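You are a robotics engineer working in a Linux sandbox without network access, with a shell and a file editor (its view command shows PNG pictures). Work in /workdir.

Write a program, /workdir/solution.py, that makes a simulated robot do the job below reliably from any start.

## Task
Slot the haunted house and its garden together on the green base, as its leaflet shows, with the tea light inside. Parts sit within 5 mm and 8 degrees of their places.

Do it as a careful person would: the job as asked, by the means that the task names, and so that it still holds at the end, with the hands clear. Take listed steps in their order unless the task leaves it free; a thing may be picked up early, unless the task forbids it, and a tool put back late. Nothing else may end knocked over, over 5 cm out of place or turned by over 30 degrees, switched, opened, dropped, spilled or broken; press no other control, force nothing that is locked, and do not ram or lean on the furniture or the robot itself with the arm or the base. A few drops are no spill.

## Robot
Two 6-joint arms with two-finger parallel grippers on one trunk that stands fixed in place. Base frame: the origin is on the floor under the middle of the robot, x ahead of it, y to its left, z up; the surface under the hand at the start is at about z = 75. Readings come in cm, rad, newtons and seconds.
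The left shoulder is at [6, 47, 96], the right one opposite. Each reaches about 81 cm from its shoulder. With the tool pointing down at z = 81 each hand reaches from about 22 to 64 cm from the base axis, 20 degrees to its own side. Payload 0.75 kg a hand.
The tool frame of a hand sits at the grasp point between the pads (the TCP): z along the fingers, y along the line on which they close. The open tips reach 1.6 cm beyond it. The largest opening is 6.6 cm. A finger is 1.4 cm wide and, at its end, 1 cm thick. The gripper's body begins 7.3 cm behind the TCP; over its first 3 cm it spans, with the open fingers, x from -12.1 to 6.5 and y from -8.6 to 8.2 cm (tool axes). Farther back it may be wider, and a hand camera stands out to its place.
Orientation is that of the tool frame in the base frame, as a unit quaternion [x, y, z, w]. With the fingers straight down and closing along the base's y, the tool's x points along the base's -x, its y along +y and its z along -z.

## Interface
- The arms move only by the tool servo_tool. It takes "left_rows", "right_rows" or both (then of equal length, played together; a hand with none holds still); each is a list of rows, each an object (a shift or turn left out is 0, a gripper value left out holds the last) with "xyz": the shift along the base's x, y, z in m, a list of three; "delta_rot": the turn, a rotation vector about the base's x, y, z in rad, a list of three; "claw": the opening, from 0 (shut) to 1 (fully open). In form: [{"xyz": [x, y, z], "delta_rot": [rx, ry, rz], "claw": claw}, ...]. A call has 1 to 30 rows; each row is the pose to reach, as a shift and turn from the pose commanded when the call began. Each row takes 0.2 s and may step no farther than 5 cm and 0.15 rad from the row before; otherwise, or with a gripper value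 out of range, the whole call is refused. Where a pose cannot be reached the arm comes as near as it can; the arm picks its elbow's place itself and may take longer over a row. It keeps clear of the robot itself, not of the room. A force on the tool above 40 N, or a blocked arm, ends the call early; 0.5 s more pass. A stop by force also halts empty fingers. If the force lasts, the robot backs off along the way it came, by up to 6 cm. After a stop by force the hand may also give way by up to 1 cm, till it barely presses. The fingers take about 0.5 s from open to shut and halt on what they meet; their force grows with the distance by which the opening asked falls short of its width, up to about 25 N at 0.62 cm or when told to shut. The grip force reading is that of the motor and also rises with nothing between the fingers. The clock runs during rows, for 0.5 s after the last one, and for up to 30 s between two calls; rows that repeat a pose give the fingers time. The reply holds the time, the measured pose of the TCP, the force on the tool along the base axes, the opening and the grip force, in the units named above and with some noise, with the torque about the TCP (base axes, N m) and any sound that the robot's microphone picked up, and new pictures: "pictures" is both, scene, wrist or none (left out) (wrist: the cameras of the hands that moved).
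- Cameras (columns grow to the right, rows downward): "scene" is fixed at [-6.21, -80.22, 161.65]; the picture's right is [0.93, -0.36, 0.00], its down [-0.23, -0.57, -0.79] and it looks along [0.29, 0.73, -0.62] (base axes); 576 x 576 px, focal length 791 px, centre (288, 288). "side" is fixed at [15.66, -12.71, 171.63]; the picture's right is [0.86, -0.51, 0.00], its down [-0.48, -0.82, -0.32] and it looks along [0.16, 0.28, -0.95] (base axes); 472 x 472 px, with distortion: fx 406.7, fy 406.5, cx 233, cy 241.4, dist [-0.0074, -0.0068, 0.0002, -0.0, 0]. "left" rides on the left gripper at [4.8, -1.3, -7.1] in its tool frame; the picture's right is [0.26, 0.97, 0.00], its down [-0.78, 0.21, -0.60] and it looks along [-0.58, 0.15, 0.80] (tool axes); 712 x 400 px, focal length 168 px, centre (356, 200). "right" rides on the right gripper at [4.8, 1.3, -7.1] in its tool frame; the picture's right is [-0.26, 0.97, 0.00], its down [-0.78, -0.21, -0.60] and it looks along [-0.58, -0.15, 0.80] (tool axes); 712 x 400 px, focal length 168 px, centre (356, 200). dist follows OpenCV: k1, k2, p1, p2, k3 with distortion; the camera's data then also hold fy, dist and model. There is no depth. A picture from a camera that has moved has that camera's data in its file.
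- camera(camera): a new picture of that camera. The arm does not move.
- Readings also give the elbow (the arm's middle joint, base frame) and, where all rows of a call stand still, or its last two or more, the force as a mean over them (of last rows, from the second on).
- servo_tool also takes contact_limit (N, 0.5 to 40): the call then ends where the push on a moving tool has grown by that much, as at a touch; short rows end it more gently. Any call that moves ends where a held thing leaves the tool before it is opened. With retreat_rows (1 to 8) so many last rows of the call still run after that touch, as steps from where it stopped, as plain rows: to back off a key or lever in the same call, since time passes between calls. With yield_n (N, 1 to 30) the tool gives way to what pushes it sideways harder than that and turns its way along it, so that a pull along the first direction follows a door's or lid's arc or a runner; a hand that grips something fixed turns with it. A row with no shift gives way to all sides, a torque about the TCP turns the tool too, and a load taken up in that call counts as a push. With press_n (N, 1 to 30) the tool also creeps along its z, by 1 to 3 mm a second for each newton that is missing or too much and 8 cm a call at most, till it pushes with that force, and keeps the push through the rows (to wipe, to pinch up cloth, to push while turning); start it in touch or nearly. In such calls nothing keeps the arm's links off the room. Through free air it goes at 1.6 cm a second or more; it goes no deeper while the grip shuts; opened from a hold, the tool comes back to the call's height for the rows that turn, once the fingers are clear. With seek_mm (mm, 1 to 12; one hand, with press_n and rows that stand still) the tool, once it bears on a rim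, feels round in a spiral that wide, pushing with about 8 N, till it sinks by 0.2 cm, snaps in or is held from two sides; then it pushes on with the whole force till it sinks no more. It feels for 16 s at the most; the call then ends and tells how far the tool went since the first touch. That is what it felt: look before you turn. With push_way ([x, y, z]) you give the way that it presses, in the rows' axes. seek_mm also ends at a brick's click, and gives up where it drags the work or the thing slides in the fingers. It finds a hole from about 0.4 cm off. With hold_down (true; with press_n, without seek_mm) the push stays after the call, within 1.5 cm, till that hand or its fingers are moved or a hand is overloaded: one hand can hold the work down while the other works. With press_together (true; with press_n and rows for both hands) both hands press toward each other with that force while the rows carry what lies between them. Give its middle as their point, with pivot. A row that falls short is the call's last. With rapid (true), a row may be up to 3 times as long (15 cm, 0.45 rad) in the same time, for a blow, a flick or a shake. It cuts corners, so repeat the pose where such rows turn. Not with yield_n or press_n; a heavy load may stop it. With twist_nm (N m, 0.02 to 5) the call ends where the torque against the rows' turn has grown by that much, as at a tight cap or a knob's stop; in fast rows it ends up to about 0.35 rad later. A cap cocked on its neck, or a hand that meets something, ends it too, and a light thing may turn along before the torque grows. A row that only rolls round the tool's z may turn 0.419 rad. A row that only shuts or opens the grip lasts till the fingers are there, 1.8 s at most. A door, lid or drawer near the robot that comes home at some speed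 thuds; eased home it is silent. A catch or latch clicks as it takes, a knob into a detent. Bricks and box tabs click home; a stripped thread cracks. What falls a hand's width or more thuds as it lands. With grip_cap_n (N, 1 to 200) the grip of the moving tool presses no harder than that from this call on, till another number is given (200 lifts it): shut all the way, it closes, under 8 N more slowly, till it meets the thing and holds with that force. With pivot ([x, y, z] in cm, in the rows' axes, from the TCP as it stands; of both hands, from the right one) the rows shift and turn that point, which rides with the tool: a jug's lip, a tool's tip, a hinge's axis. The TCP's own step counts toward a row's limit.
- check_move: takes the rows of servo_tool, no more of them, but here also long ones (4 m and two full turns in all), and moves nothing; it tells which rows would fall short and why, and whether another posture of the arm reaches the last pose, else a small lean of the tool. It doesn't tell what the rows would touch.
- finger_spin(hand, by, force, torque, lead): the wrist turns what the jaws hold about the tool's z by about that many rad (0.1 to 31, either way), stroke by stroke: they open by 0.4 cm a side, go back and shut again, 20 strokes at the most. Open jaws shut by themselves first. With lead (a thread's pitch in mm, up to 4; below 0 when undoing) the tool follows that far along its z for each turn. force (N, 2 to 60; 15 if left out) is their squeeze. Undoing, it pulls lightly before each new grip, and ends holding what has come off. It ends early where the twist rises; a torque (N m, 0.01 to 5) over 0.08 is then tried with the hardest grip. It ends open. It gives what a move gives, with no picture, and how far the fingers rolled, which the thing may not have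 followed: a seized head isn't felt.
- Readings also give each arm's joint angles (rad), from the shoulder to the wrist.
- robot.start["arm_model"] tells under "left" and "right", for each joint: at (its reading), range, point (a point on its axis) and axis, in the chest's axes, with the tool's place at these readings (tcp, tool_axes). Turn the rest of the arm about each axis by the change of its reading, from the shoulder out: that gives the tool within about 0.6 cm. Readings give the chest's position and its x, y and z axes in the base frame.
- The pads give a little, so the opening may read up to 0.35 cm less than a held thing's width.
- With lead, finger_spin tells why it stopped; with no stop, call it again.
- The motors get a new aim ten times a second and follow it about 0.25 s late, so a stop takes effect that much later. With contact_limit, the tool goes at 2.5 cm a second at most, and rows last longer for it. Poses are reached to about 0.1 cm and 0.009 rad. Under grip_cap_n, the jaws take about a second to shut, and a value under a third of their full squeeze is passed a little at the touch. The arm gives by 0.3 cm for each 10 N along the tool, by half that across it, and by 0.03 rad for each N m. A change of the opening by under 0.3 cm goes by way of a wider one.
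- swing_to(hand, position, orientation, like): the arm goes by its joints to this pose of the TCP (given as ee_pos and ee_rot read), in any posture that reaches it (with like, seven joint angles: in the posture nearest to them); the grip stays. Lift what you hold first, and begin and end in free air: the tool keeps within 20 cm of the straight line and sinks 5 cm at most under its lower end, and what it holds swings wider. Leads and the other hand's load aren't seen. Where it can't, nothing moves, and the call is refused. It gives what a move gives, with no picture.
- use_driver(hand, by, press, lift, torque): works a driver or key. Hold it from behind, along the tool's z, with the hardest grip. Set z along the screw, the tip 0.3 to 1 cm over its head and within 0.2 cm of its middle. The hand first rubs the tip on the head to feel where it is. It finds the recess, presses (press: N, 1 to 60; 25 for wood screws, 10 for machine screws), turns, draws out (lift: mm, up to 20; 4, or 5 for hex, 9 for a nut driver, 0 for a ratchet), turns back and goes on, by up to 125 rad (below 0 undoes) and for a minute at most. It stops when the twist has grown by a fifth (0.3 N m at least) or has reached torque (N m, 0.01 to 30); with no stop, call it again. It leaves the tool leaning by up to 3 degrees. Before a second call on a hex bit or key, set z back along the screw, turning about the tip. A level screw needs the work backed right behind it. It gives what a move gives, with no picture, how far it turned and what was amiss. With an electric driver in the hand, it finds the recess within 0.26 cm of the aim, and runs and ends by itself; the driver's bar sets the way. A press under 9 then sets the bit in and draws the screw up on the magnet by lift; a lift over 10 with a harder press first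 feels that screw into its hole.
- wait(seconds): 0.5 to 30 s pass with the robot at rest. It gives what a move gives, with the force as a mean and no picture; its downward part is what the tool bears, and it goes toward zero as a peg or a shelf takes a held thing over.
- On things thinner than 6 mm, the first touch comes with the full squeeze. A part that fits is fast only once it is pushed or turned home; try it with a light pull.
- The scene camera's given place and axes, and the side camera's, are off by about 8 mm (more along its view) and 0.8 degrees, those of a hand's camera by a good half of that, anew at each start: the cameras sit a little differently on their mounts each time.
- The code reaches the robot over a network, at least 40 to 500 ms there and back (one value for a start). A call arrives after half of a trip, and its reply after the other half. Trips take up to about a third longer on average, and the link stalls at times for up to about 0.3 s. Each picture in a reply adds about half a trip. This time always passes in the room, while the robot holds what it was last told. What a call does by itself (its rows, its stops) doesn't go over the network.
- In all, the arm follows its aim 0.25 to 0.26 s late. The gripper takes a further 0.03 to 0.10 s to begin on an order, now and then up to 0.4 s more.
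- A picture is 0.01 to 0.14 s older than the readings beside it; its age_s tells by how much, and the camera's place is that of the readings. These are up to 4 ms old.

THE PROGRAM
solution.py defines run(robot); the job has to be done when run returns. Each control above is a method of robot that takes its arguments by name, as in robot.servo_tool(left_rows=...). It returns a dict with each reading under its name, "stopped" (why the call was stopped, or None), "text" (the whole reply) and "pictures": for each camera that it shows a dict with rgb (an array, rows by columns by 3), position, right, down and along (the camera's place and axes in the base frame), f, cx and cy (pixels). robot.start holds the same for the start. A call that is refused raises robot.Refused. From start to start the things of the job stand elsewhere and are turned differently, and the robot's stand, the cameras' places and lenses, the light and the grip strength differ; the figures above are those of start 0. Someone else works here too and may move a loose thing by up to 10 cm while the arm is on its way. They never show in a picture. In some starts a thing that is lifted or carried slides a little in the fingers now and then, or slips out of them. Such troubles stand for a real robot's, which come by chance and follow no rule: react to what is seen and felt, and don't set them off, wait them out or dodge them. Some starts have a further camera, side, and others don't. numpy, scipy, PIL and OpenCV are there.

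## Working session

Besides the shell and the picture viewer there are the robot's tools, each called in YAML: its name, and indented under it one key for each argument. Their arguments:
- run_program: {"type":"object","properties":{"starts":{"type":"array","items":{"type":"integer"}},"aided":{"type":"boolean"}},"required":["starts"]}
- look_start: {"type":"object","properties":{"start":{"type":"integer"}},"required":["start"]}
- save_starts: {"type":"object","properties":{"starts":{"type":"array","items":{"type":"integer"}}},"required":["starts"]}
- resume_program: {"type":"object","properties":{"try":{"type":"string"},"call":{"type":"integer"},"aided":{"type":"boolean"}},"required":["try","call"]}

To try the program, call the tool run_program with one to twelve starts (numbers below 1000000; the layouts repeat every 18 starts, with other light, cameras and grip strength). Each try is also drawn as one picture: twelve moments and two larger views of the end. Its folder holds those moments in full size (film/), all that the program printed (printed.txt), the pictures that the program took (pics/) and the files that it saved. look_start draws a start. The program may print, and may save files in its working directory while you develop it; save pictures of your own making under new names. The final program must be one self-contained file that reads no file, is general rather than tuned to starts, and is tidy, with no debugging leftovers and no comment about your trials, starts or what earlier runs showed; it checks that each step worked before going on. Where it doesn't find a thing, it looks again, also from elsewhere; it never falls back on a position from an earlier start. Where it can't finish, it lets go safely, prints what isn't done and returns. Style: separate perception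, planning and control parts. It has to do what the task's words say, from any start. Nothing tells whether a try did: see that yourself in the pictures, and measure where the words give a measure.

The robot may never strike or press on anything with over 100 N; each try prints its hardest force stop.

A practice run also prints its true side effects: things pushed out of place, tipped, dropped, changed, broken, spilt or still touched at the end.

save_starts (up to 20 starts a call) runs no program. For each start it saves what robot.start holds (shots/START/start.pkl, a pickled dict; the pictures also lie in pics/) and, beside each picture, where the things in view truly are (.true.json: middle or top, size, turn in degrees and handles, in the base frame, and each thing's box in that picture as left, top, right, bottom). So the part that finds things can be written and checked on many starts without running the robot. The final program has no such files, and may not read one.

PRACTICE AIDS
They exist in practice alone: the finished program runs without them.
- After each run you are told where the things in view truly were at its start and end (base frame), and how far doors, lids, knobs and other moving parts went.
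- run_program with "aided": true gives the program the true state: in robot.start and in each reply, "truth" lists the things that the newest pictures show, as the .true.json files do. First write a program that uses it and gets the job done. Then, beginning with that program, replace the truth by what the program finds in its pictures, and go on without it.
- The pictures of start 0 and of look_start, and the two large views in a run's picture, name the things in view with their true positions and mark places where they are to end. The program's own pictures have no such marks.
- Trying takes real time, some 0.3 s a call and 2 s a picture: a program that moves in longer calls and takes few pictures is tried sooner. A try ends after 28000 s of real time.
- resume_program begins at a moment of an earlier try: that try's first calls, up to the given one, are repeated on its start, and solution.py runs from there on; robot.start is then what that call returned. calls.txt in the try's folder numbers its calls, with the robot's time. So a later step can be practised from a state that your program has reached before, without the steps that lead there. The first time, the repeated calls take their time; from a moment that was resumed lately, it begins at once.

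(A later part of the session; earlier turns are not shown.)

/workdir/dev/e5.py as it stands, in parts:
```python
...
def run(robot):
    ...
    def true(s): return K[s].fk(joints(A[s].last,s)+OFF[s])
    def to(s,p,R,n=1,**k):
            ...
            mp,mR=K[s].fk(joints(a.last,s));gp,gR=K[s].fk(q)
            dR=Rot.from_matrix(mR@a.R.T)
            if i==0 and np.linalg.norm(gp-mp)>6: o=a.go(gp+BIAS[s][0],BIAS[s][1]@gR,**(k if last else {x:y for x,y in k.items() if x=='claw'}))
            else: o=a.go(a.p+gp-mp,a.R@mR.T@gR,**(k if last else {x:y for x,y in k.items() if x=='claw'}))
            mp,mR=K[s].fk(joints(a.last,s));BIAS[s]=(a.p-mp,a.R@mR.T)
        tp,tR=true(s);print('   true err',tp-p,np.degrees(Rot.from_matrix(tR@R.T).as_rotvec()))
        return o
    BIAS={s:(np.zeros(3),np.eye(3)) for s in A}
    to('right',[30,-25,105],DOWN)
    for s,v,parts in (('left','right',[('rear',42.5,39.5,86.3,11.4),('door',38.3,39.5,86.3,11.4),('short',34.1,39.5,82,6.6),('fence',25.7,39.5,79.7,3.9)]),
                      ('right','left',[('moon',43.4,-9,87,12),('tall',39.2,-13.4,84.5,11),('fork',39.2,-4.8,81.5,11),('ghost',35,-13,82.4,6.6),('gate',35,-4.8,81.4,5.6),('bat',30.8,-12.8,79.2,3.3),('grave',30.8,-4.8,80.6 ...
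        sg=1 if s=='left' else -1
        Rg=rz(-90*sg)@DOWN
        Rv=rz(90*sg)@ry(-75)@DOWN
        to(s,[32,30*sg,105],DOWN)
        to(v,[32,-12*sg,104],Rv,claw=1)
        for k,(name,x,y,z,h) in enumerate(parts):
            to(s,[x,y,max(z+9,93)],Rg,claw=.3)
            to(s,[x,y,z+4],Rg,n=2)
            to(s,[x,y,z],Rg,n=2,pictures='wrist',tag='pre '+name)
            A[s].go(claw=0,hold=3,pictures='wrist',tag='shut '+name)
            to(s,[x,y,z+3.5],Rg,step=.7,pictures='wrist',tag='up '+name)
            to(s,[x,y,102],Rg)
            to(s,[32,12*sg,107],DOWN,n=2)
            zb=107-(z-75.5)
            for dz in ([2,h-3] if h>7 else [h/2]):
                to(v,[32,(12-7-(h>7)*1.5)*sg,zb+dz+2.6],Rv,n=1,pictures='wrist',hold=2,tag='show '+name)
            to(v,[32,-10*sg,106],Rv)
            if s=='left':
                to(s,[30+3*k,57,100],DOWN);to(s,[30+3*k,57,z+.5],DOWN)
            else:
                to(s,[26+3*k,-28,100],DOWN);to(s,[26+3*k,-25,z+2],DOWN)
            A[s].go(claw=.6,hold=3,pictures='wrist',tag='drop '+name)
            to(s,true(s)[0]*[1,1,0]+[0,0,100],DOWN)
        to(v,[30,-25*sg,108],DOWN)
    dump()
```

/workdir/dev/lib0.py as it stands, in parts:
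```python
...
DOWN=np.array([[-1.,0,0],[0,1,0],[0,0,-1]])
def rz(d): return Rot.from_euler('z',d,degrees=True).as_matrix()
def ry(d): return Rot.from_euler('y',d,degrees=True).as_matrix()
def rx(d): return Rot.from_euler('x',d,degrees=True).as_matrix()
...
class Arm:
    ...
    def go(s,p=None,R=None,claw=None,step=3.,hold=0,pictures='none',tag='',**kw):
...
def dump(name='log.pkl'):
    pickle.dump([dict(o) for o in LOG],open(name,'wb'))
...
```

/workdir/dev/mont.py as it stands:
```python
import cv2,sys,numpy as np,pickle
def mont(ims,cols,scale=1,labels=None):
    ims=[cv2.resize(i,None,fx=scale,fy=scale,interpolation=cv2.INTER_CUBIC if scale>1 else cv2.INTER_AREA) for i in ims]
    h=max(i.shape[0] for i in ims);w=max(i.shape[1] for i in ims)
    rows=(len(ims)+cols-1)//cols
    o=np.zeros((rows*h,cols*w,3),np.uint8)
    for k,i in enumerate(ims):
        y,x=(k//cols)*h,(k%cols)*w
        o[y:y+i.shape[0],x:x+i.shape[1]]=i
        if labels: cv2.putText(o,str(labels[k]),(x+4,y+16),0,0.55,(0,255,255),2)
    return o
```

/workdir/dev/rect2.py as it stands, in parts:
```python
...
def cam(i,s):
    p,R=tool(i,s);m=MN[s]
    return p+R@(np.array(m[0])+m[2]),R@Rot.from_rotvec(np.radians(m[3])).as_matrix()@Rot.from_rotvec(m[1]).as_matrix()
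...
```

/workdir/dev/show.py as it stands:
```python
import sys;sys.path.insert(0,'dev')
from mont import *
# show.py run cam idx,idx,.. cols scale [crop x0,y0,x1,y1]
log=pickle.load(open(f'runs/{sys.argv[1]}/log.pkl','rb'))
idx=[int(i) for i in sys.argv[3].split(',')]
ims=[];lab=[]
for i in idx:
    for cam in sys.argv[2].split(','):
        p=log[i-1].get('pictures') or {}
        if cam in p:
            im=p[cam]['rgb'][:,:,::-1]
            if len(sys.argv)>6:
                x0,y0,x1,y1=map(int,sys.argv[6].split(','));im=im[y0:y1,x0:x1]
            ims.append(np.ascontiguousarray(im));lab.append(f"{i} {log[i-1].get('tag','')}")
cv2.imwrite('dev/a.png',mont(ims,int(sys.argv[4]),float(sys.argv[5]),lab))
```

View /workdir/dev/b.png

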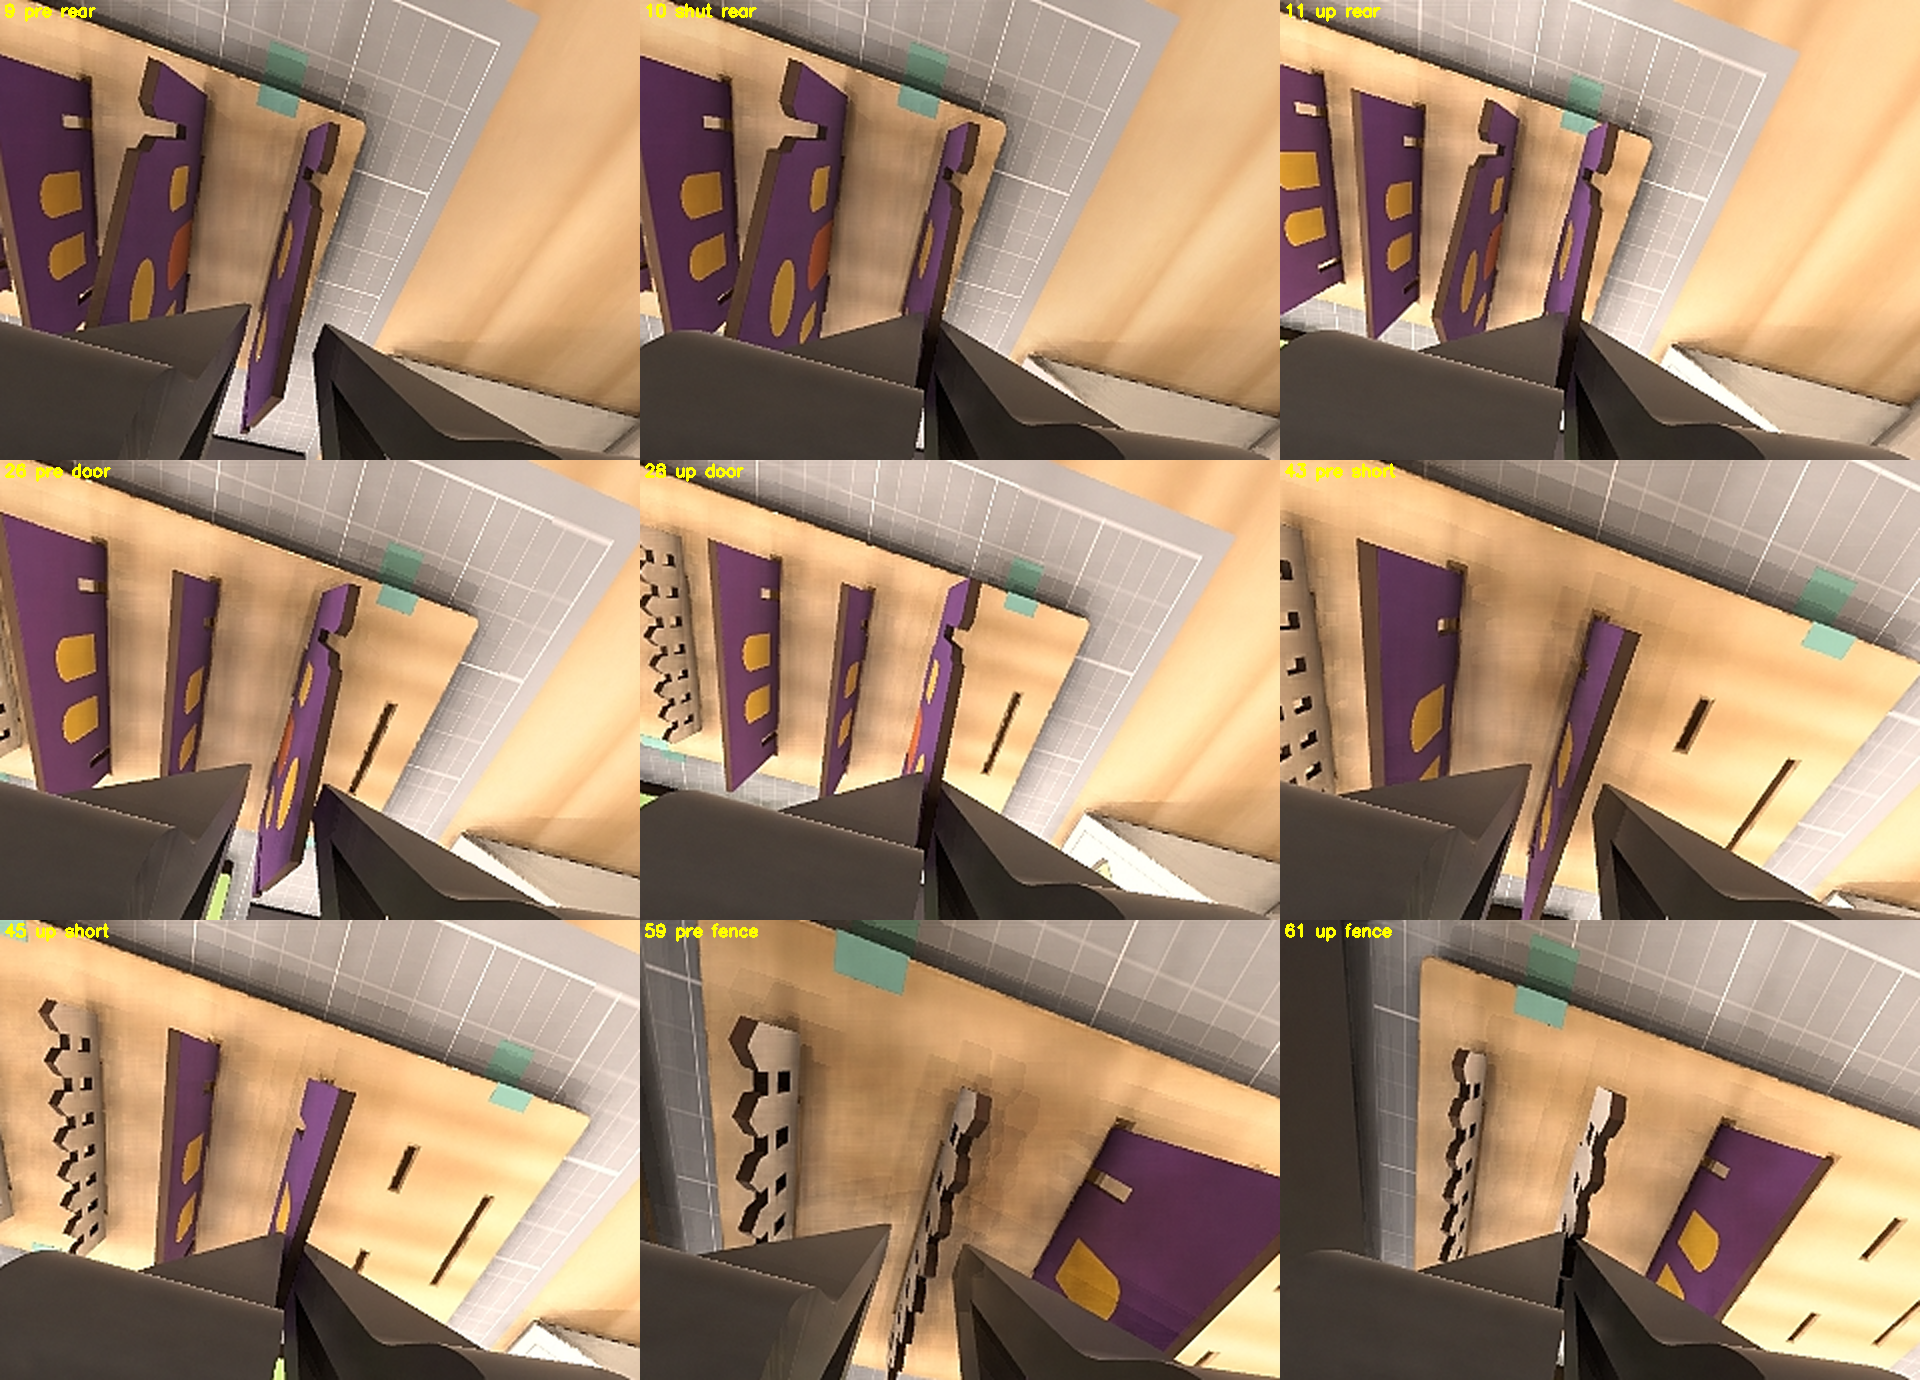

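View /workdir/dev/a.png

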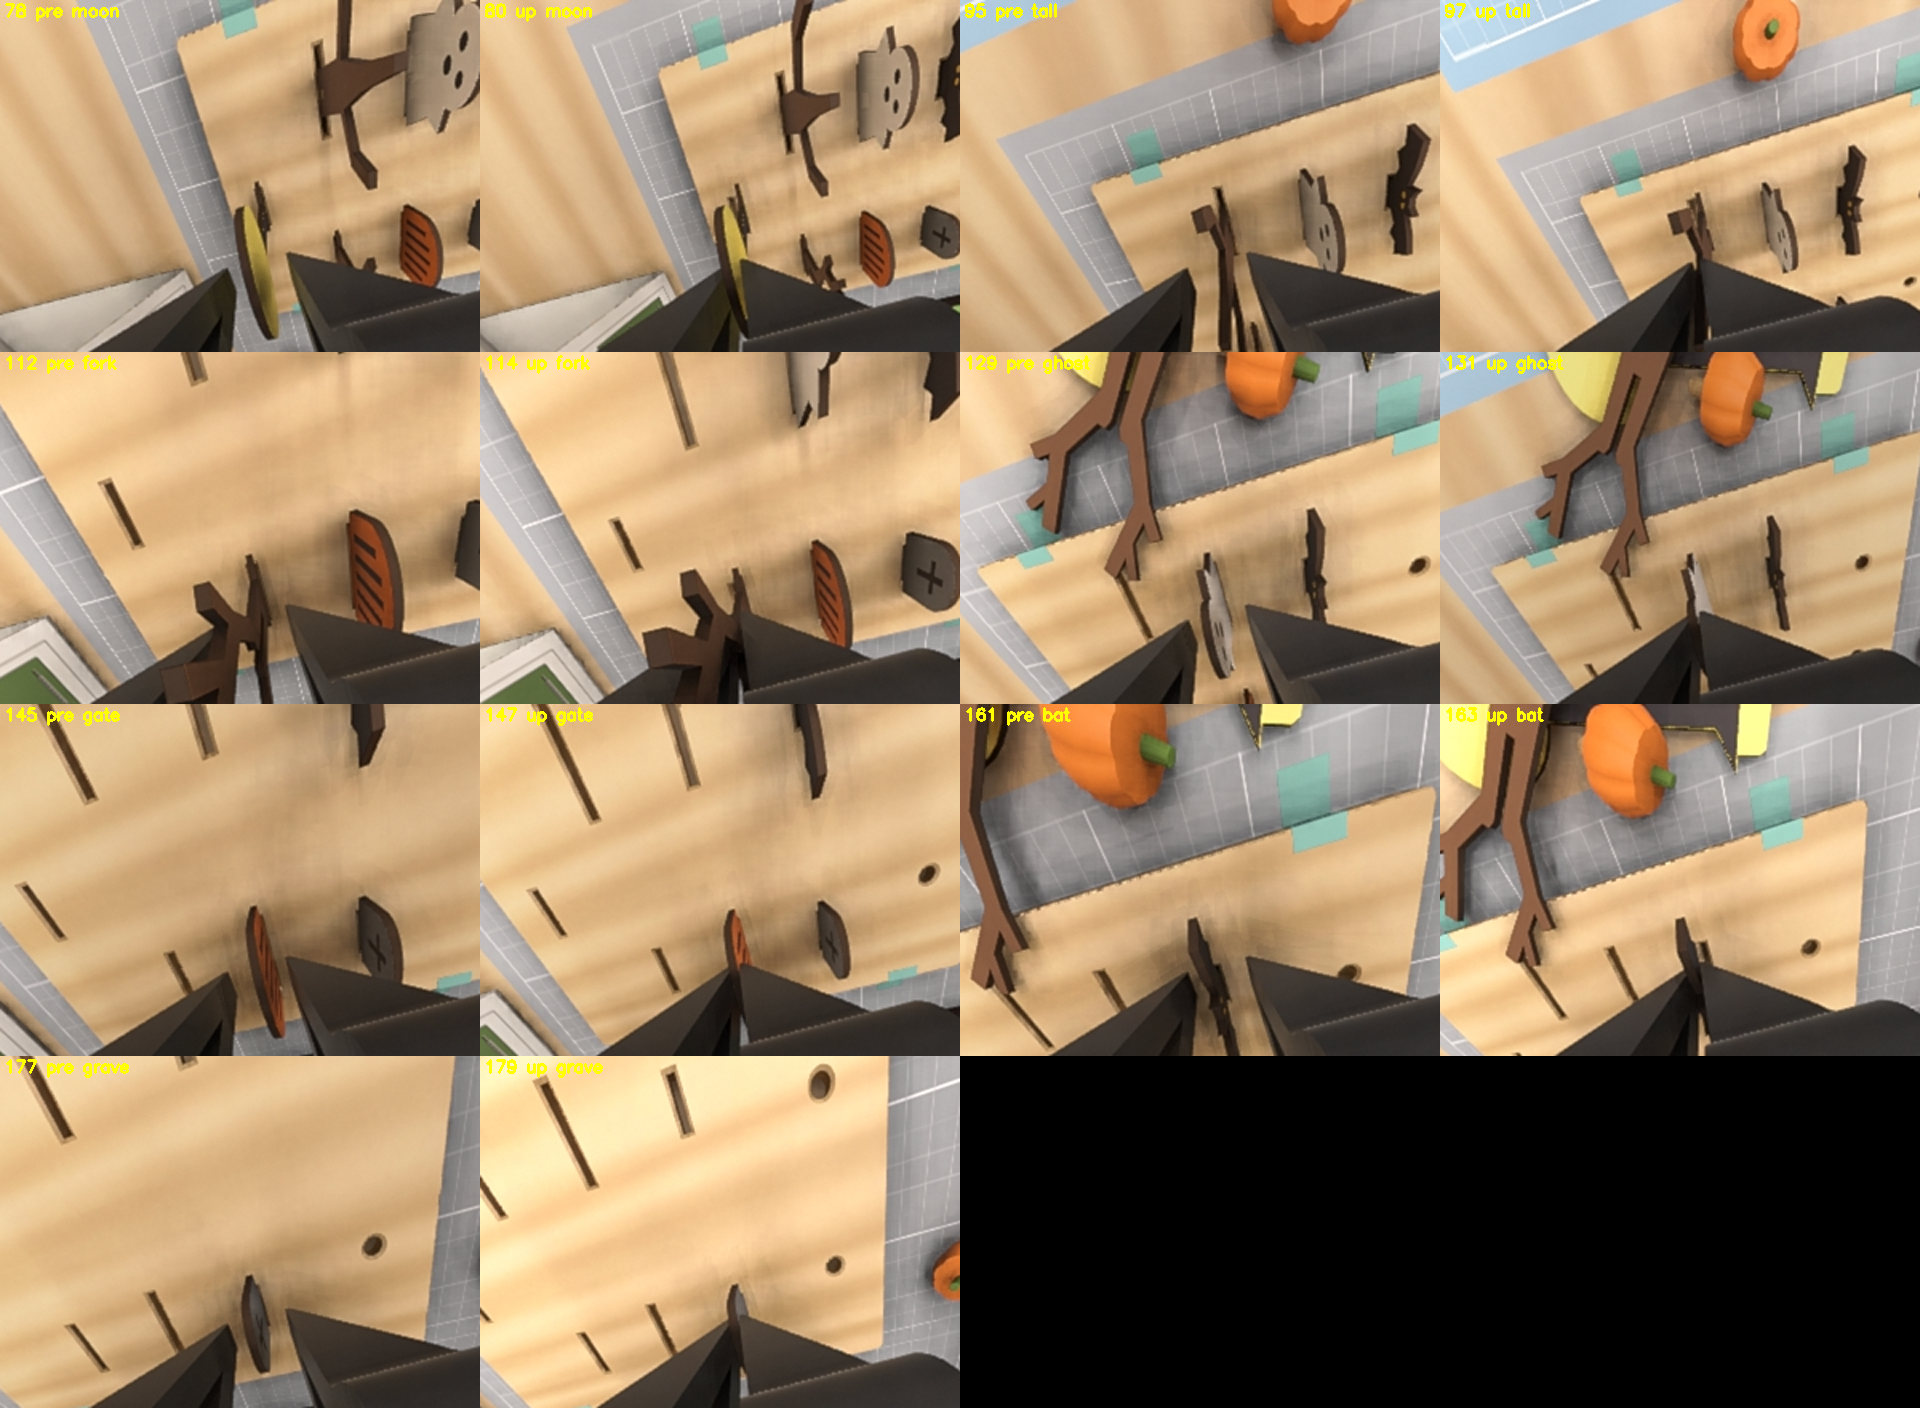

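```bash
cd /workdir; python3 - <<'E'
import pickle
log=pickle.load(open('runs/006_start6/log.pkl','rb'));out=pickle.load(open('dev/an4.pkl','rb'))
print([(i+1,o.get('tag'),list((o.get('pictures') or {}).keys()),[v[0] for k,v in out.items() if k[0]==i+1]) for i,o in enumerate(log) if o.get('pictures')])
import json
t=json.load(open('shots/6/pics/000_scene.true.json')) if __import__('os').path.exists('shots/6/pics/000_scene.true.json') else None
print(t)
E
ls shots/6 shots/6/pics; cat dev/e4.py
```

```text
[(1, 'start', ['scene', 'right', 'left', 'side'], [np.int64(273), np.int64(134)]), (3, 'v', ['scene', 'left'], [np.int64(350)]), (4, 'v', ['left'], [np.int64(282)]), (5, 'v', ['left'], [np.int64(133)]), (6, 'v', ['left'], [np.int64(128)]), (7, 'v', ['left'], [np.int64(65)]), (8, 'v', ['left'], [np.int64(115)]), (9, 'v', ['left'], [np.int64(20)]), (10, 'v', ['left'], [np.int64(152)]), (11, 'v', ['left'], [np.int64(94)]), (12, 'v', ['left'], [np.int64(142)]), (13, 'v', ['left'], [np.int64(302)]), (14, 'v', ['left'], [np.int64(242)]), (15, 'v', ['left'], [np.int64(102)]), (16, 'v', ['left'], [np.int64(92)]), (17, 'roof', ['left'], [np.int64(131)]), (18, 'roof', ['left'], [np.int64(34)]), (19, 'roof', ['left'], [np.int64(145)]), (20, 'light', ['left'], [np.int64(10)]), (21, 'light', ['left'], [np.int64(66)]), (22, 'v', ['left'], [np.int64(274)]), (23, 'v', ['left'], [np.int64(337)]), (24, 'v', ['left'], [np.int64(267)]), (25, 'v', ['left'], [np.int64(341)]), (26, 'v', ['left'], [np.int64(356)]), (27, '', ['scene', 'left'], [np.int64(351)]), (28, 'v', ['scene', 'right'], [np.int64(159)]), (29, 'v', ['right'], [np.int64(152)]), (30, 'v', ['right'], [np.int64(108)]), (31, 'v', ['right'], [np.int64(48)]), (32, 'v', ['right'], [np.int64(21)]), (33, 'pump', ['right'], [np.int64(40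)]), (34, 'pump', ['right'], [np.int64(47)]), (35, 'pump', ['right'], [np.int64(37)]), (36, 'v', ['right'], [np.int64(0)]), (37, 'pump', ['right'], [np.int64(0)]), (38, 'pump', ['right'], [np.int64(0)]), (39, 'v', ['right'], [np.int64(0)]), (40, 'v', ['right'], [np.int64(33)]), (41, 'v', ['right'], [np.int64(79)]), (42, 'v', ['right'], [np.int64(199)]), (43, 'v', ['right'], [np.int64(254)]), (44, 'v', ['right'], [np.int64(249)]), (45, 'v', ['right'], [np.int64(166)]), (46, 'v', ['right'], [np.int64(85)]), (47, 'v', ['right'], [np.int64(137)]), (48, 'v', ['right'], [np.int64(41)]), (49, 'v', ['right'], [np.int64(116)])]
{'time_s': 0.0, 'things': [{'name': 'slotted lawn base', 'centre': [28.4, 16.5, 75.7], 'size': [27.0, 18.0, 1.5], 'yaw': -90.0, 'tilt': 0, 'foot_top_z': [75.0, 76.5], 'box': [201, 176, 335, 340]}, {'name': 'rear house wall', 'centre': [42.5, 39.5, 81.2], 'size': [10.4, 0.3, 11.4], 'yaw': -90.0, 'tilt': 0, 'foot_top_z': [75.5, 86.9], 'box': [367, 107, 382, 177]}, {'name': 'door house wall', 'centre': [38.3, 39.5, 81.2], 'size': [10.4, 0.3, 11.4], 'yaw': -90.0, 'tilt': 0, 'foot_top_z': [75.5, 86.9], 'box': [344, 103, 358, 173]}, {'name': 'short house wall', 'centre': [34.1, 39.5, 78.8], 'size': [8.8, 0.3, 6.6], 'yaw': -90.0, 'tilt': 0, 'foot_top_z': [75.5, 82.1], 'box': [321, 105, 333, 165]}, {'name': 'short house wall', 'centre': [29.9, 39.5, 78.8], 'size': [8.8, 0.3, 6.6], 'yaw': -90.0, 'tilt': 0, 'foot_top_z': [75.5, 82.1], 'box': [298, 101, 310, 161]}, {'name': 'plywood bat', 'centre': [30.8, -12.8, 77.2], 'size': [5.8, 0.3, 3.3], 'yaw': -90.0, 'tilt': 0, 'foot_top_z': [75.6, 78.9], 'box': [243, 409, 253, 446]}, {'name': 'forked tree', 'centre': [39.2, -4.8, 80.9], 'size': [6.1, 0.3, 10.8], 'yaw': -90.0, 'tilt': 0, 'foot_top_z': [75.5, 86.3], 'box': [306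, 360, 315, 401]}, {'name': 'tall tree', 'centre': [39.2, -13.4, 80.9], 'size': [5.8, 0.3, 10.8], 'yaw': -90.0, 'tilt': 0, 'foot_top_z': [75.5, 86.3], 'box': [296, 418, 305, 456]}, {'name': 'plywood moon', 'centre': [43.4, -9.0, 81.5], 'size': [4.6, 0.3, 12.1], 'yaw': -90.0, 'tilt': 0, 'foot_top_z': [75.5, 87.6], 'box': [328, 397, 337, 429]}, {'name': 'plywood ghost', 'centre': [35.0, -13.0, 78.8], 'size': [4.4, 0.3, 6.6], 'yaw': -90.0, 'tilt': 0, 'foot_top_z': [75.5, 82.1], 'box': [270, 418, 277, 447]}, {'name': 'plywood gravestone', 'centre': [30.8, -4.8, 77.9], 'size': [2.8, 0.3, 4.8], 'yaw': -90.0, 'tilt': 0, 'foot_top_z': [75.5, 80.3], 'box': [255, 368, 261, 388]}, {'name': 'picket fence', 'centre': [25.7, 39.5, 77.4], 'size': [8.4, 0.3, 3.9], 'yaw': -90.0, 'tilt': 0, 'foot_top_z': [75.5, 79.4], 'box': [275, 107, 286, 155]}, {'name': 'picket fence', 'centre': [21.5, 39.5, 77.4], 'size': [8.4, 0.3, 3.9], 'yaw': -90.0, 'tilt': 0, 'foot_top_z': [75.5, 79.4], 'box': [251, 103, 263, 151]}, {'name': 'garden gate', 'centre': [35.0, -4.8, 78.3], 'size': [4.4, 0.3, 5.6], 'yaw': -90.0, 'tilt': 0, 'foot_top_z': [75.5, 81.1], 'box': [280, 369, 287, 398]}, {'name': 'wooden pumpkin', 'centre': [19.9, -4.2, 76.3], 'size': [2.8, 2.8, 3.6], 'yaw': 129.0, 'tilt': 48, 'foot_top_z': [73.7, 79.0], 'box': [186, 355, 201, 370]}, {'name': 'wooden pumpkin', 'centre': [34.2, -20.6, 76.8], 'size': [2.8, 2.8, 3.6], 'yaw': 35.0, 'tilt': 0, 'foot_top_z': [75.0, 78.6], 'box': [250, 472, 268, 491]}]}
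shots/6:
pics
start.pkl

shots/6/pics:
000_left.json
000_left.png
000_left.true.json
000_right.json
000_right.png
000_right.true.json
000_scene.json
000_scene.png
000_scene.true.json
000_side.json
000_side.png
000_side.true.json
def run(robot):
    LOG.append(dict(robot.start,tag='start'))
    A={s:Arm(robot,s) for s in('left','right')}
    K={s:Kin(robot.start['arm_model'][s],np.array([0,0,96.])) for s in A}
    for a in A.values(): a.R=DOWN
    def view(s,p,yaw=0,tilt=0,side=0,claw=None,pic='wrist',tag='v'):
        a=A[s];R=rz(yaw)@ry(-tilt)@rx(side)@DOWN
        q=K[s].ik(np.array(p,float),R,joints(a.last,s));pp,RR=K[s].fk(q)
        if np.linalg.norm(pp-p)>.05 or q[2]<.15 or (q<K[s].rng[:,0]+.05).any() or (q>K[s].rng[:,1]-.05).any(): print('skip',p,yaw,tilt,q);return
        if abs(Rot.from_matrix(R@a.R.T).magnitude())>2.5: a.go(p,rz(0)@DOWN)
        a.go(p,R,claw=claw,pictures=pic,hold=2,tag=tag)
    A['right'].go([30,-35,105],DOWN)
    view('left',[30,28,102],pic='both')
    view('left',[28,39,95],0,0)
    view('left',[20,39,87],0,20,claw=1)
    view('left',[25,31,88],35,15)
    view('left',[31,29,90],60,20)
    view('left',[36,34,93],90,0,claw=.5)
    view('left',[28,38,88],90,0,claw=.3)
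    view('left',[38,30,93],0,0,claw=.15)
    view('left',[28,42,89],-90,0,claw=0.05)
    view('left',[38,40,93],-90,0,claw=.5)
    view('left',[36,30,94],-90,25,claw=1)
    view('left',[30,18,90],-90,30,claw=.75)
    view('left',[30,8,88],-90,30)
    view('left',[36,10,86],-60,20,claw=1)
    view('left',[37,17,84],0,20,tag='roof')
    view('left',[44,17,86],0,0,tag='roof')
    view('left',[43,19,86],-90,10,tag='roof')
    view('left',[42,5,82],-45,20,tag='light')
    view('left',[44,6,82],-90,10,tag='light')
    view('left',[30,16,88],0,0)
    view('left',[26,14,90],45,0)
    view('left',[30,18,88],90,0)
    view('left',[30,18,92],90,-15,10)
    view('left',[30,18,94],0,0,-20)
    A['left'].go([28,42,108],DOWN,pictures='both')
    view('right',[30,-12,102],pic='both')
    view('right',[32,-9,95])
    view('right',[26,-5,85],0,35)
    view('right',[26,-13,85],0,35)
    view('right',[22,-9,84],0,0)
    view('right',[20,-4,81],0,0,tag='pump')
    view('right',[20,-4,81],45,25,tag='pump')
    view('right',[20,-5,81],90,30,tag='pump')
    view('right',[27,-20,84],0,0)
    view('right',[33,-21,81],0,40,tag='pump')
    view('right',[34,-21,82],30,10,tag='pump')
    view('right',[31,-15,88],45,25,claw=.75)
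    view('right',[34,-10,93],90,0,claw=.5)
    view('right',[30,-6,88],90,0,claw=.3)
    view('right',[32,-4,94],90,30,claw=.15)
    view('right',[26,6,90],90,30,claw=0.05)
    view('right',[27,12,88],90,45,claw=1)
    view('right',[30,4,92],45,20)
    view('right',[28,-2,92],-45,0)
    view('right',[34,-6,94],-90,0)
    view('right',[36,-12,94],-60,-10)
    view('right',[30,-10,95],0,0,20)
    dump()
```

```bash
cd /workdir; python3 dev/show.py 006_start6 left 15,16,17,18,19,20 2 1.6 80,0,640,330
```

```text
(no output)
```

View /workdir/dev/a.png

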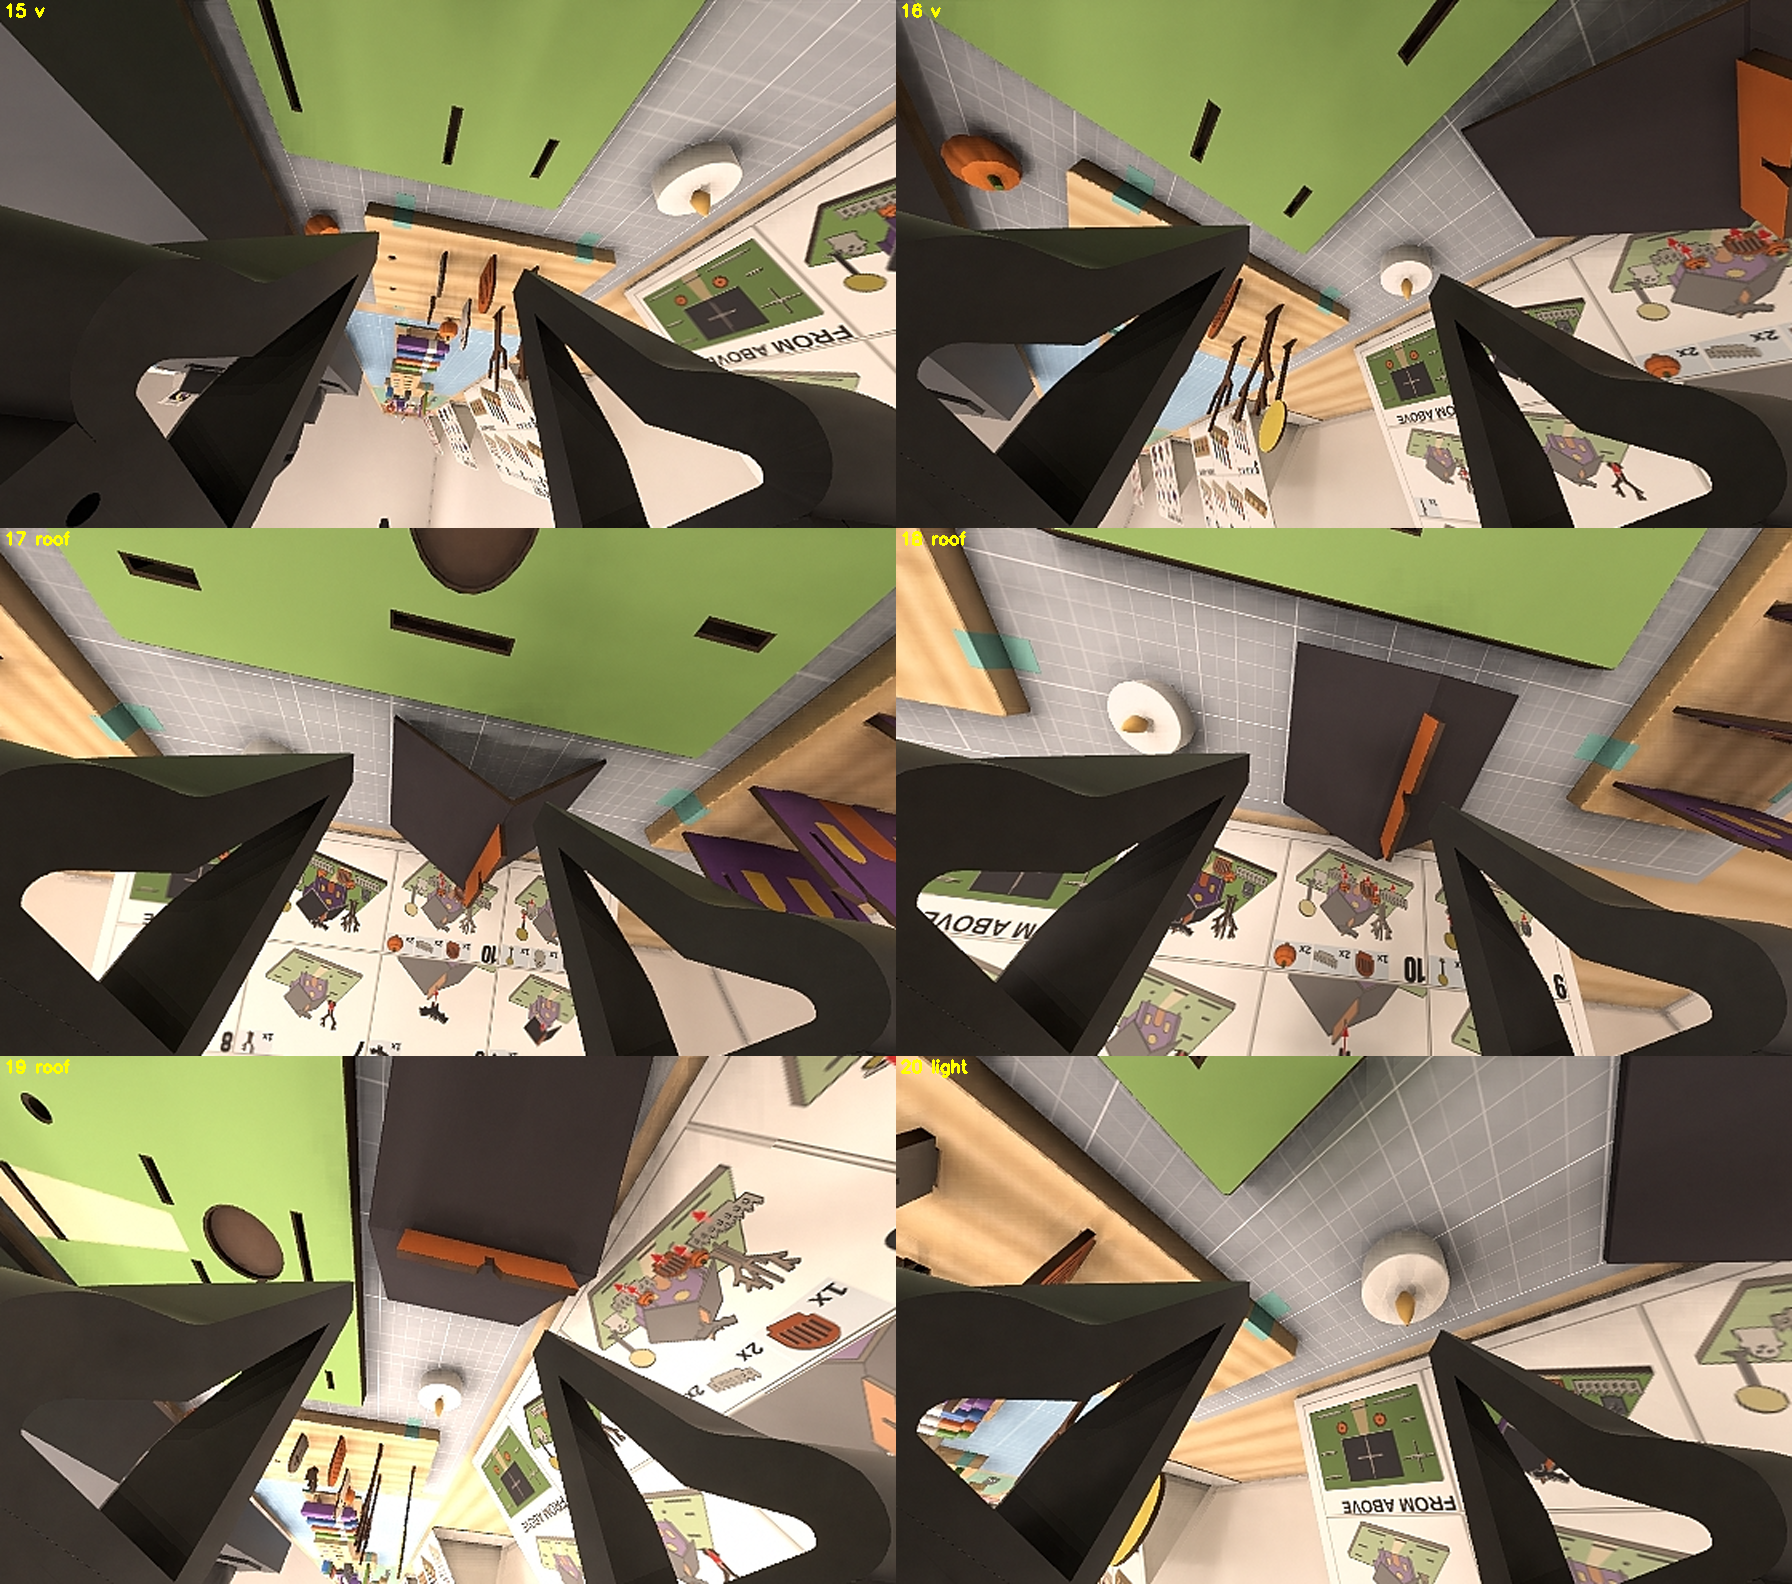

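```bash
cd /workdir; cat > dev/t1.py <<'E'
import sys;sys.path.insert(0,'dev')
import rect2;from rect2 import *
rect2.log=log=pickle.load(open('runs/006_start6/log.pkl','rb'))
def ry_(i,X,Y,s='left'):
    col=(i-15)%2;row=(i-15)//2
    u=80+(X-896*col)/1.6;v=(Y-528*row)/1.6
    c=log[i-1]['pictures'][s];p,R=cam(i,s);d=R@[(u-c['cx'])/c['f'],(v-c['cy'])/c['f'],1];return p,d/np.linalg.norm(d)
def z(r,h): return r[0]+r[1]*(h-r[0][2])/r[1][2]
print('eaveR',tri([ry_(17,396,716),ry_(18,1297,642),ry_(16,1463,129)]))
print('eaveL',tri([ry_(17,606,761),ry_(18,1518,695)]))
print('eaveRfar',tri([ry_(16,1533,236),ry_(18,1284,803)]))
print('ridge',tri([ry_(17,513,800),ry_(18,1441,677),ry_(19,370,1224)]))
print('crest near',tri([ry_(17,499,825),ry_(18,1432,715),ry_(19,398,1250)]))
print('crest far',tri([ry_(17,467,907),ry_(18,1383,860),ry_(19,578,1290)]))
print('notch',tri([ry_(18,1407,797),ry_(19,492,1272)]))
print('flame tip',tri([ry_(18,1122,726),ry_(20,1407,1326),ry_(15,703,217)]))
print('flame base',tri([ry_(18,1144,720),ry_(20,1405,1289),ry_(15,698,188)]))
E
python3 dev/t1.py
```

```text
eaveR [39.122 14.248 75.233]
eaveL [39.186 26.64  75.23 ]
eaveRfar [48.396 14.074 75.22 ]
ridge [39.164 20.401 80.053]
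crest near [40.387 20.131 80.824]
crest far [47.166 20.254 81.986]
notch [43.855 20.217 81.76 ]
flame tip [43.897  6.715 78.997]
flame base [43.936  6.787 76.966]
```

```bash
cd /workdir; python3 - <<'E'
s=open('dev/e5.py').read()
head=s[:s.index("    to('right',[30,-25,105],DOWN)")]
body='''    to('right',[30,-25,105],DOWN)
    for s,v in (('left','right'),('right','left')):
        sg=1 if s=='left' else -1
        Rv=rz(90*sg)@ry(-75)@DOWN
        to(s,[32,30*sg,105],DOWN)
        to(v,[32,-12*sg,104],Rv,claw=1)
        to(s,[32,14*sg,100],DOWN,claw=0)
        to(v,[32,-4*sg,104],Rv)
        for cl,yaws in ((0,(0,30,60,90,120,150,90,45,0,-30,-60,-90)),(1,(-90,-45,0,45,90))) if s=='left' else ((0,(0,45,90,0,-45)),):
            for y in yaws: to(s,[32,14*sg,100],rz(y*sg*-1)@DOWN,claw=cl,hold=2);to(v,[32,-4*sg,104],Rv,pictures='wrist',hold=1,tag=f'turn {s} {y} {cl}')
        to(s,[32,14*sg,102],DOWN)
        to(v,[32,-10*sg,106],Rv)
        for name,P,claw in ((('roof',[43.8,20.25,82.0],.3),('light',[43.9,6.75,77.2],1)) if s=='left' else (('pump',[34.2,-20.6,77.9],.8),)):
            P=np.array(P)+[.47,0,0]
            if name=='light': to(v,[28,-25*sg,106],DOWN)
            to(s,[P[0],P[1],96],DOWN,claw=claw)
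            to(s,P+[0,0,5],DOWN,n=2,pictures='wrist',tag='above '+name)
            to(s,P,DOWN,n=2,pictures='wrist',tag='pre '+name)
            A[s].go(claw=0,hold=3,pictures='wrist',tag='shut '+name)
            to(s,P+[0,0,5],DOWN,step=1,pictures='wrist',tag='up '+name)
            to(s,[P[0],P[1],102],DOWN)
            to(s,[32,12*sg,107],DOWN,n=2)
            d=12 if name=='roof' else 5
            for y,t in ((0,0),(45,0),(90,0),(90,40),(0,-40)):
                to(s,[32,12*sg,107],rx(-abs(t)*sg)@rz(-y*sg)@DOWN,n=1)
                to(v,[32,(12-d)*sg,106 if name=='roof' else 107],Rv,claw=1,pictures='wrist',hold=2,tag=f'show {name} {y} {t}')
            to(v,[32,-10*sg,106],Rv)
            if name=='light': to(v,[28,-25*sg,106],DOWN)
            to(s,[P[0],P[1],100],DOWN)
            to(s,P+[0,0,3],DOWN,n=2)
            to(s,P+[0,0,-.3],DOWN,step=.5,contact_limit=6,tag='down '+name)
            A[s].go(claw=claw,hold=3,pictures='wrist',tag='drop '+name)
            to(s,[P[0],P[1],100],DOWN)
        to(v,[30,-25*sg,108],DOWN)
    dump()
'''
open('dev/e6.py','w').write(head+body)
E
cat dev/lib0.py dev/e6.py > solution.py
```

```text
(no output)
```

run_program:
  starts: [6]

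```text
start 6: the program ran to its end; ended at 235 s after 142 calls; force stops 0; side effects: none; picture: runs/008_start6/film.png
truly, at the start (base frame, cm): slotted lawn base middle [28.4, 16.5, 75.7], turned -90.0 degrees; rear house wall middle [42.5, 39.5, 81.2], turned -90.0 degrees; door house wall middle [38.3, 39.5, 81.2], turned -90.0 degrees; short house wall middle [34.1, 39.5, 78.8], turned -90.0 degrees; short house wall middle [29.9, 39.5, 78.8], turned -90.0 degrees; plywood bat middle [30.8, -12.8, 77.2], turned -90.0 degrees; forked tree middle [39.2, -4.8, 80.9], turned -90.0 degrees; tall tree middle [39.2, -13.4, 80.9], turned -90.0 degrees; plywood moon middle [43.4, -9.0, 81.5], turned -90.0 degrees; plywood ghost middle [35.0, -13.0, 78.8], turned -90.0 degrees; plywood gravestone middle [30.8, -4.8, 77.9], turned -90.0 degrees; picket fence middle [25.7, 39.5, 77.4], turned -90.0 degrees; picket fence middle [21.5, 39.5, 77.4], turned -90.0 degrees; garden gate middle [35.0, -4.8, 78.3], turned -90.0 degrees; wooden pumpkin middle [19.9, -4.2, 76.3], turned 129.0 degrees; wooden pumpkin middle [34.2, -20.6, 76.8], turned 35.0 degrees
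truly, at the end (base frame, cm): slotted lawn base middle [28.4, 16.5, 75.7], turned -90.0 degrees; rear house wall middle [42.5, 39.5, 81.2], turned -90.0 degrees; door house wall middle [38.3, 39.5, 81.2], turned -90.0 degrees; short house wall middle [34.1, 39.5, 78.8], turned -90.0 degrees; short house wall middle [29.9, 39.5, 78.8], turned -90.0 degrees; plywood bat middle [30.8, -12.8, 77.2], turned -90.0 degrees; forked tree middle [39.2, -4.8, 80.9], turned -90.0 degrees; tall tree middle [39.2, -13.4, 80.9], turned -90.0 degrees; plywood moon middle [43.4, -9.0, 81.5], turned -90.0 degrees; plywood ghost middle [35.0, -13.0, 78.8], turned -90.0 degrees; plywood gravestone middle [30.8, -4.8, 77.9], turned -90.0 degrees; picket fence middle [25.7, 39.5, 77.4], turned -90.0 degrees; picket fence middle [21.5, 39.5, 77.4], turned -90.0 degrees; garden gate middle [35.0, -4.8, 78.3], turned -90.0 degrees; wooden pumpkin middle [19.9, -4.2, 76.3], turned 129.0 degrees; wooden pumpkin middle [33.6, -20.5, 76.8], turned 41.0 degrees
-0.672 -0.762  1.244] [ 0.672 -0.121 -1.99 ] F [-4.9, 3.2, 1.4] gap 6.63 0.0 
   true err [-1.332 -0.644  0.144] [-0.193 -0.758 -1.751]
132  right t 213.4 cmd [ 30.777 -11.238 106.371] err [0.043 0.438 0.659] [-1.788  1.19   0.802] F [2.9, 3.8, 0.2] gap 2.6 24.6 
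   true err [-1.021  1.152 -0.015] [-0.066 -0.148  4.161]
133 show pump 90 40 left t 214.6 cmd [ 32.221  -6.517 105.534] err [ 0.059 -0.563  1.306] [ 0.131  0.088 -0.595] F [0.9, -1.3, 0.0] gap 6.63 0.0 
   true err [0.882 0.23  0.068] [-0.385  0.338  1.467]
134  right t 217.7 cmd [ 31.804 -12.395 106.388] err [-0.024  0.605  0.752] [-0.496  0.883  0.921] F [3.4, 3.2, 0.6] gap 2.61 24.6 
   true err [-0.119  0.069  0.127] [ 1.412 -0.41   0.07 ]
135 show pump 0 -40 left t 218.9 cmd [ 31.339  -6.734 105.46 ] err [ 0.601 -0.356  1.2  ] [0.401 0.178 0.114] F [0.9, -1.3, 0.1] gap 6.63 0.0 
   true err [ 0.334  0.156 -0.256] [0.411 0.317 0.491]
136  left t 220.7 cmd [ 31.1    10.146 104.727] err [ 0.52  -0.456  1.673] [ 0.208  1.385 -0.333] F [3.3, -4.1, -0.3] gap 6.63 0.0 
   true err [-0.006 -0.101  0.591] [-0.276  0.979 -0.131]
137  right t 222.6 cmd [ 34.575 -20.892  99.186] err [-0.145  0.092  1.244] [ 0.148  1.325 -0.345] F [-3.2, -4.4, -1.4] gap 2.61 23.5 
   true err [-0.11  -0.538  0.354] [ 0.392  0.493 -1.16 ]
138  right t 224.8 cmd [ 34.663 -20.369  79.833] err [ 0.277 -0.151  1.637] [ 0.583  0.564 -0.462] F [0.7, 0.1, 1.9] gap 2.61 24.3 
139  right t 225.6 cmd [ 34.279 -20.154  79.339] err [ 0.241 -0.076  1.641] [ 0.595  0.502 -0.143] F [0.8, 0.2, 1.1] gap 2.61 24.3 
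   true err [-0.047  0.054 -0.058] [ 0.067 -0.27   0.476]
140 down pump right t 227.9 cmd [ 34.332 -20.204  76.12 ] err [-0.062  0.154  1.86 ] [ 0.077  0.674 -0.013] F [-1.3, -0.2, -0.2] gap 2.61 24.6 stopped in row 7 (right hand): the force on the tool changed by as much as was asked; the commanded pose now lies on the row's line, as far along as the tool got
   true err [-0.236  0.091  0.216] [-0.599  0.282 -0.077]
141 drop pump right t 229.5 cmd [ 34.332 -20.204  76.12 ] err [-0.092 -0.126  1.91 ] [-0.271  0.778 -0.017] F [2.2, -0.5, 1.4] gap 5.29 0.1 
142  right t 231.8 cmd [ 34.583 -20.281  98.19 ] err [-0.153  0.211  0.66 ] [-1.13   1.968  0.233] F [0.8, -1.1, -2.6] gap 5.3 0.1 
   true err [-0.096  0.365 -1.077] [-1.004  1.159  0.192]
143  left t 235.4 cmd [ 29.675  25.63  106.374] err [-0.095 -0.56   1.796] [ 0.365  0.369 -0.05 ] F [-2.8, 3.0, -3.5] gap 6.63 0.1 
   true err [-0.544 -0.118  0.089] [ 0.077 -1.02   0.118]
```

```bash
cd /workdir; grep -E "turn|show|shut|down|stop" runs/008_start6/printed.txt | awk '{printf "%s %s %s %s %s %s | ", $1,$2,$3,$4,$5,$6; for(i=1;i<=NF;i++) if($i=="gap") printf "%s %s", $(i+1),$(i+2); print ""}' | paste -sd' ' ; python3 dev/show.py 008_start6 right 8,10,12,14,16,18,26,28,30,32,34,36 4 1.5 220,20,540,400
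```

```text
8 turn left 0 0 right | 6.61 0.1 10 turn left 30 0 right | 6.61 0.0 12 turn left 60 0 right | 6.61 0.0 14 turn left 90 0 right | 6.61 0.0 16 turn left 120 0 right | 6.61 0.2 18 turn left 150 0 right | 6.61 0.0 20 turn left 90 0 right | 6.61 0.1 22 turn left 45 0 right | 6.61 0.1 24 turn left 0 0 right | 6.61 0.1 26 turn left -30 0 right | 6.61 0.1 28 turn left -60 0 right | 6.61 0.0 30 turn left -90 0 right | 6.61 0.1 32 turn left -90 1 right | 6.61 0.1 34 turn left -45 1 right | 6.61 0.0 36 turn left 0 1 right | 6.61 0.1 38 turn left 45 1 right | 6.61 0.0 40 turn left 90 1 right | 6.61 0.0 48 shut roof left t 75.0 | 0.25 24.9 54 show roof 0 0 right | 6.61 0.0 56 show roof 45 0 right | 6.61 0.1 58 show roof 90 0 right | 6.61 0.1 60 show roof 90 40 right | 6.61 0.1 62 show roof 0 -40 right | 6.61 0.0 67 down roof left t 105.8 | 0.25 24.9 76 shut light left t 120.6 | 0.0 19.1 82 show light 0 0 right | 6.61 0.0 84 show light 45 0 right | 6.61 0.2 86 show light 90 0 right | 6.61 0.0 88 show light 90 40 right | 6.61 0.1 90 show light 0 -40 right | 6.61 0.2 96 down light left t 156.4 | 0.0 19.7 105 turn right 0 0 left | 6.63 0.1 107 turn right 45 0 left | 6.63 0.1 109 turn right 90 0 left | 6.63 0.0 111 turn right 0 0 left | 6.63 0.1 113 turn right -45 0 left | 6.63 0.1 121 shut pump right t 196.1 | 2.6 25.0 127 show pump 0 0 left | 6.63 0.0 129 show pump 45 0 left | 6.63 0.0 131 show pump 90 0 left | 6.63 0.0 133 show pump 90 40 left | 6.63 0.0 135 show pump 0 -40 left | 6.63 0.0 140 down pump right t 227.9 | 2.61 24.6
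```

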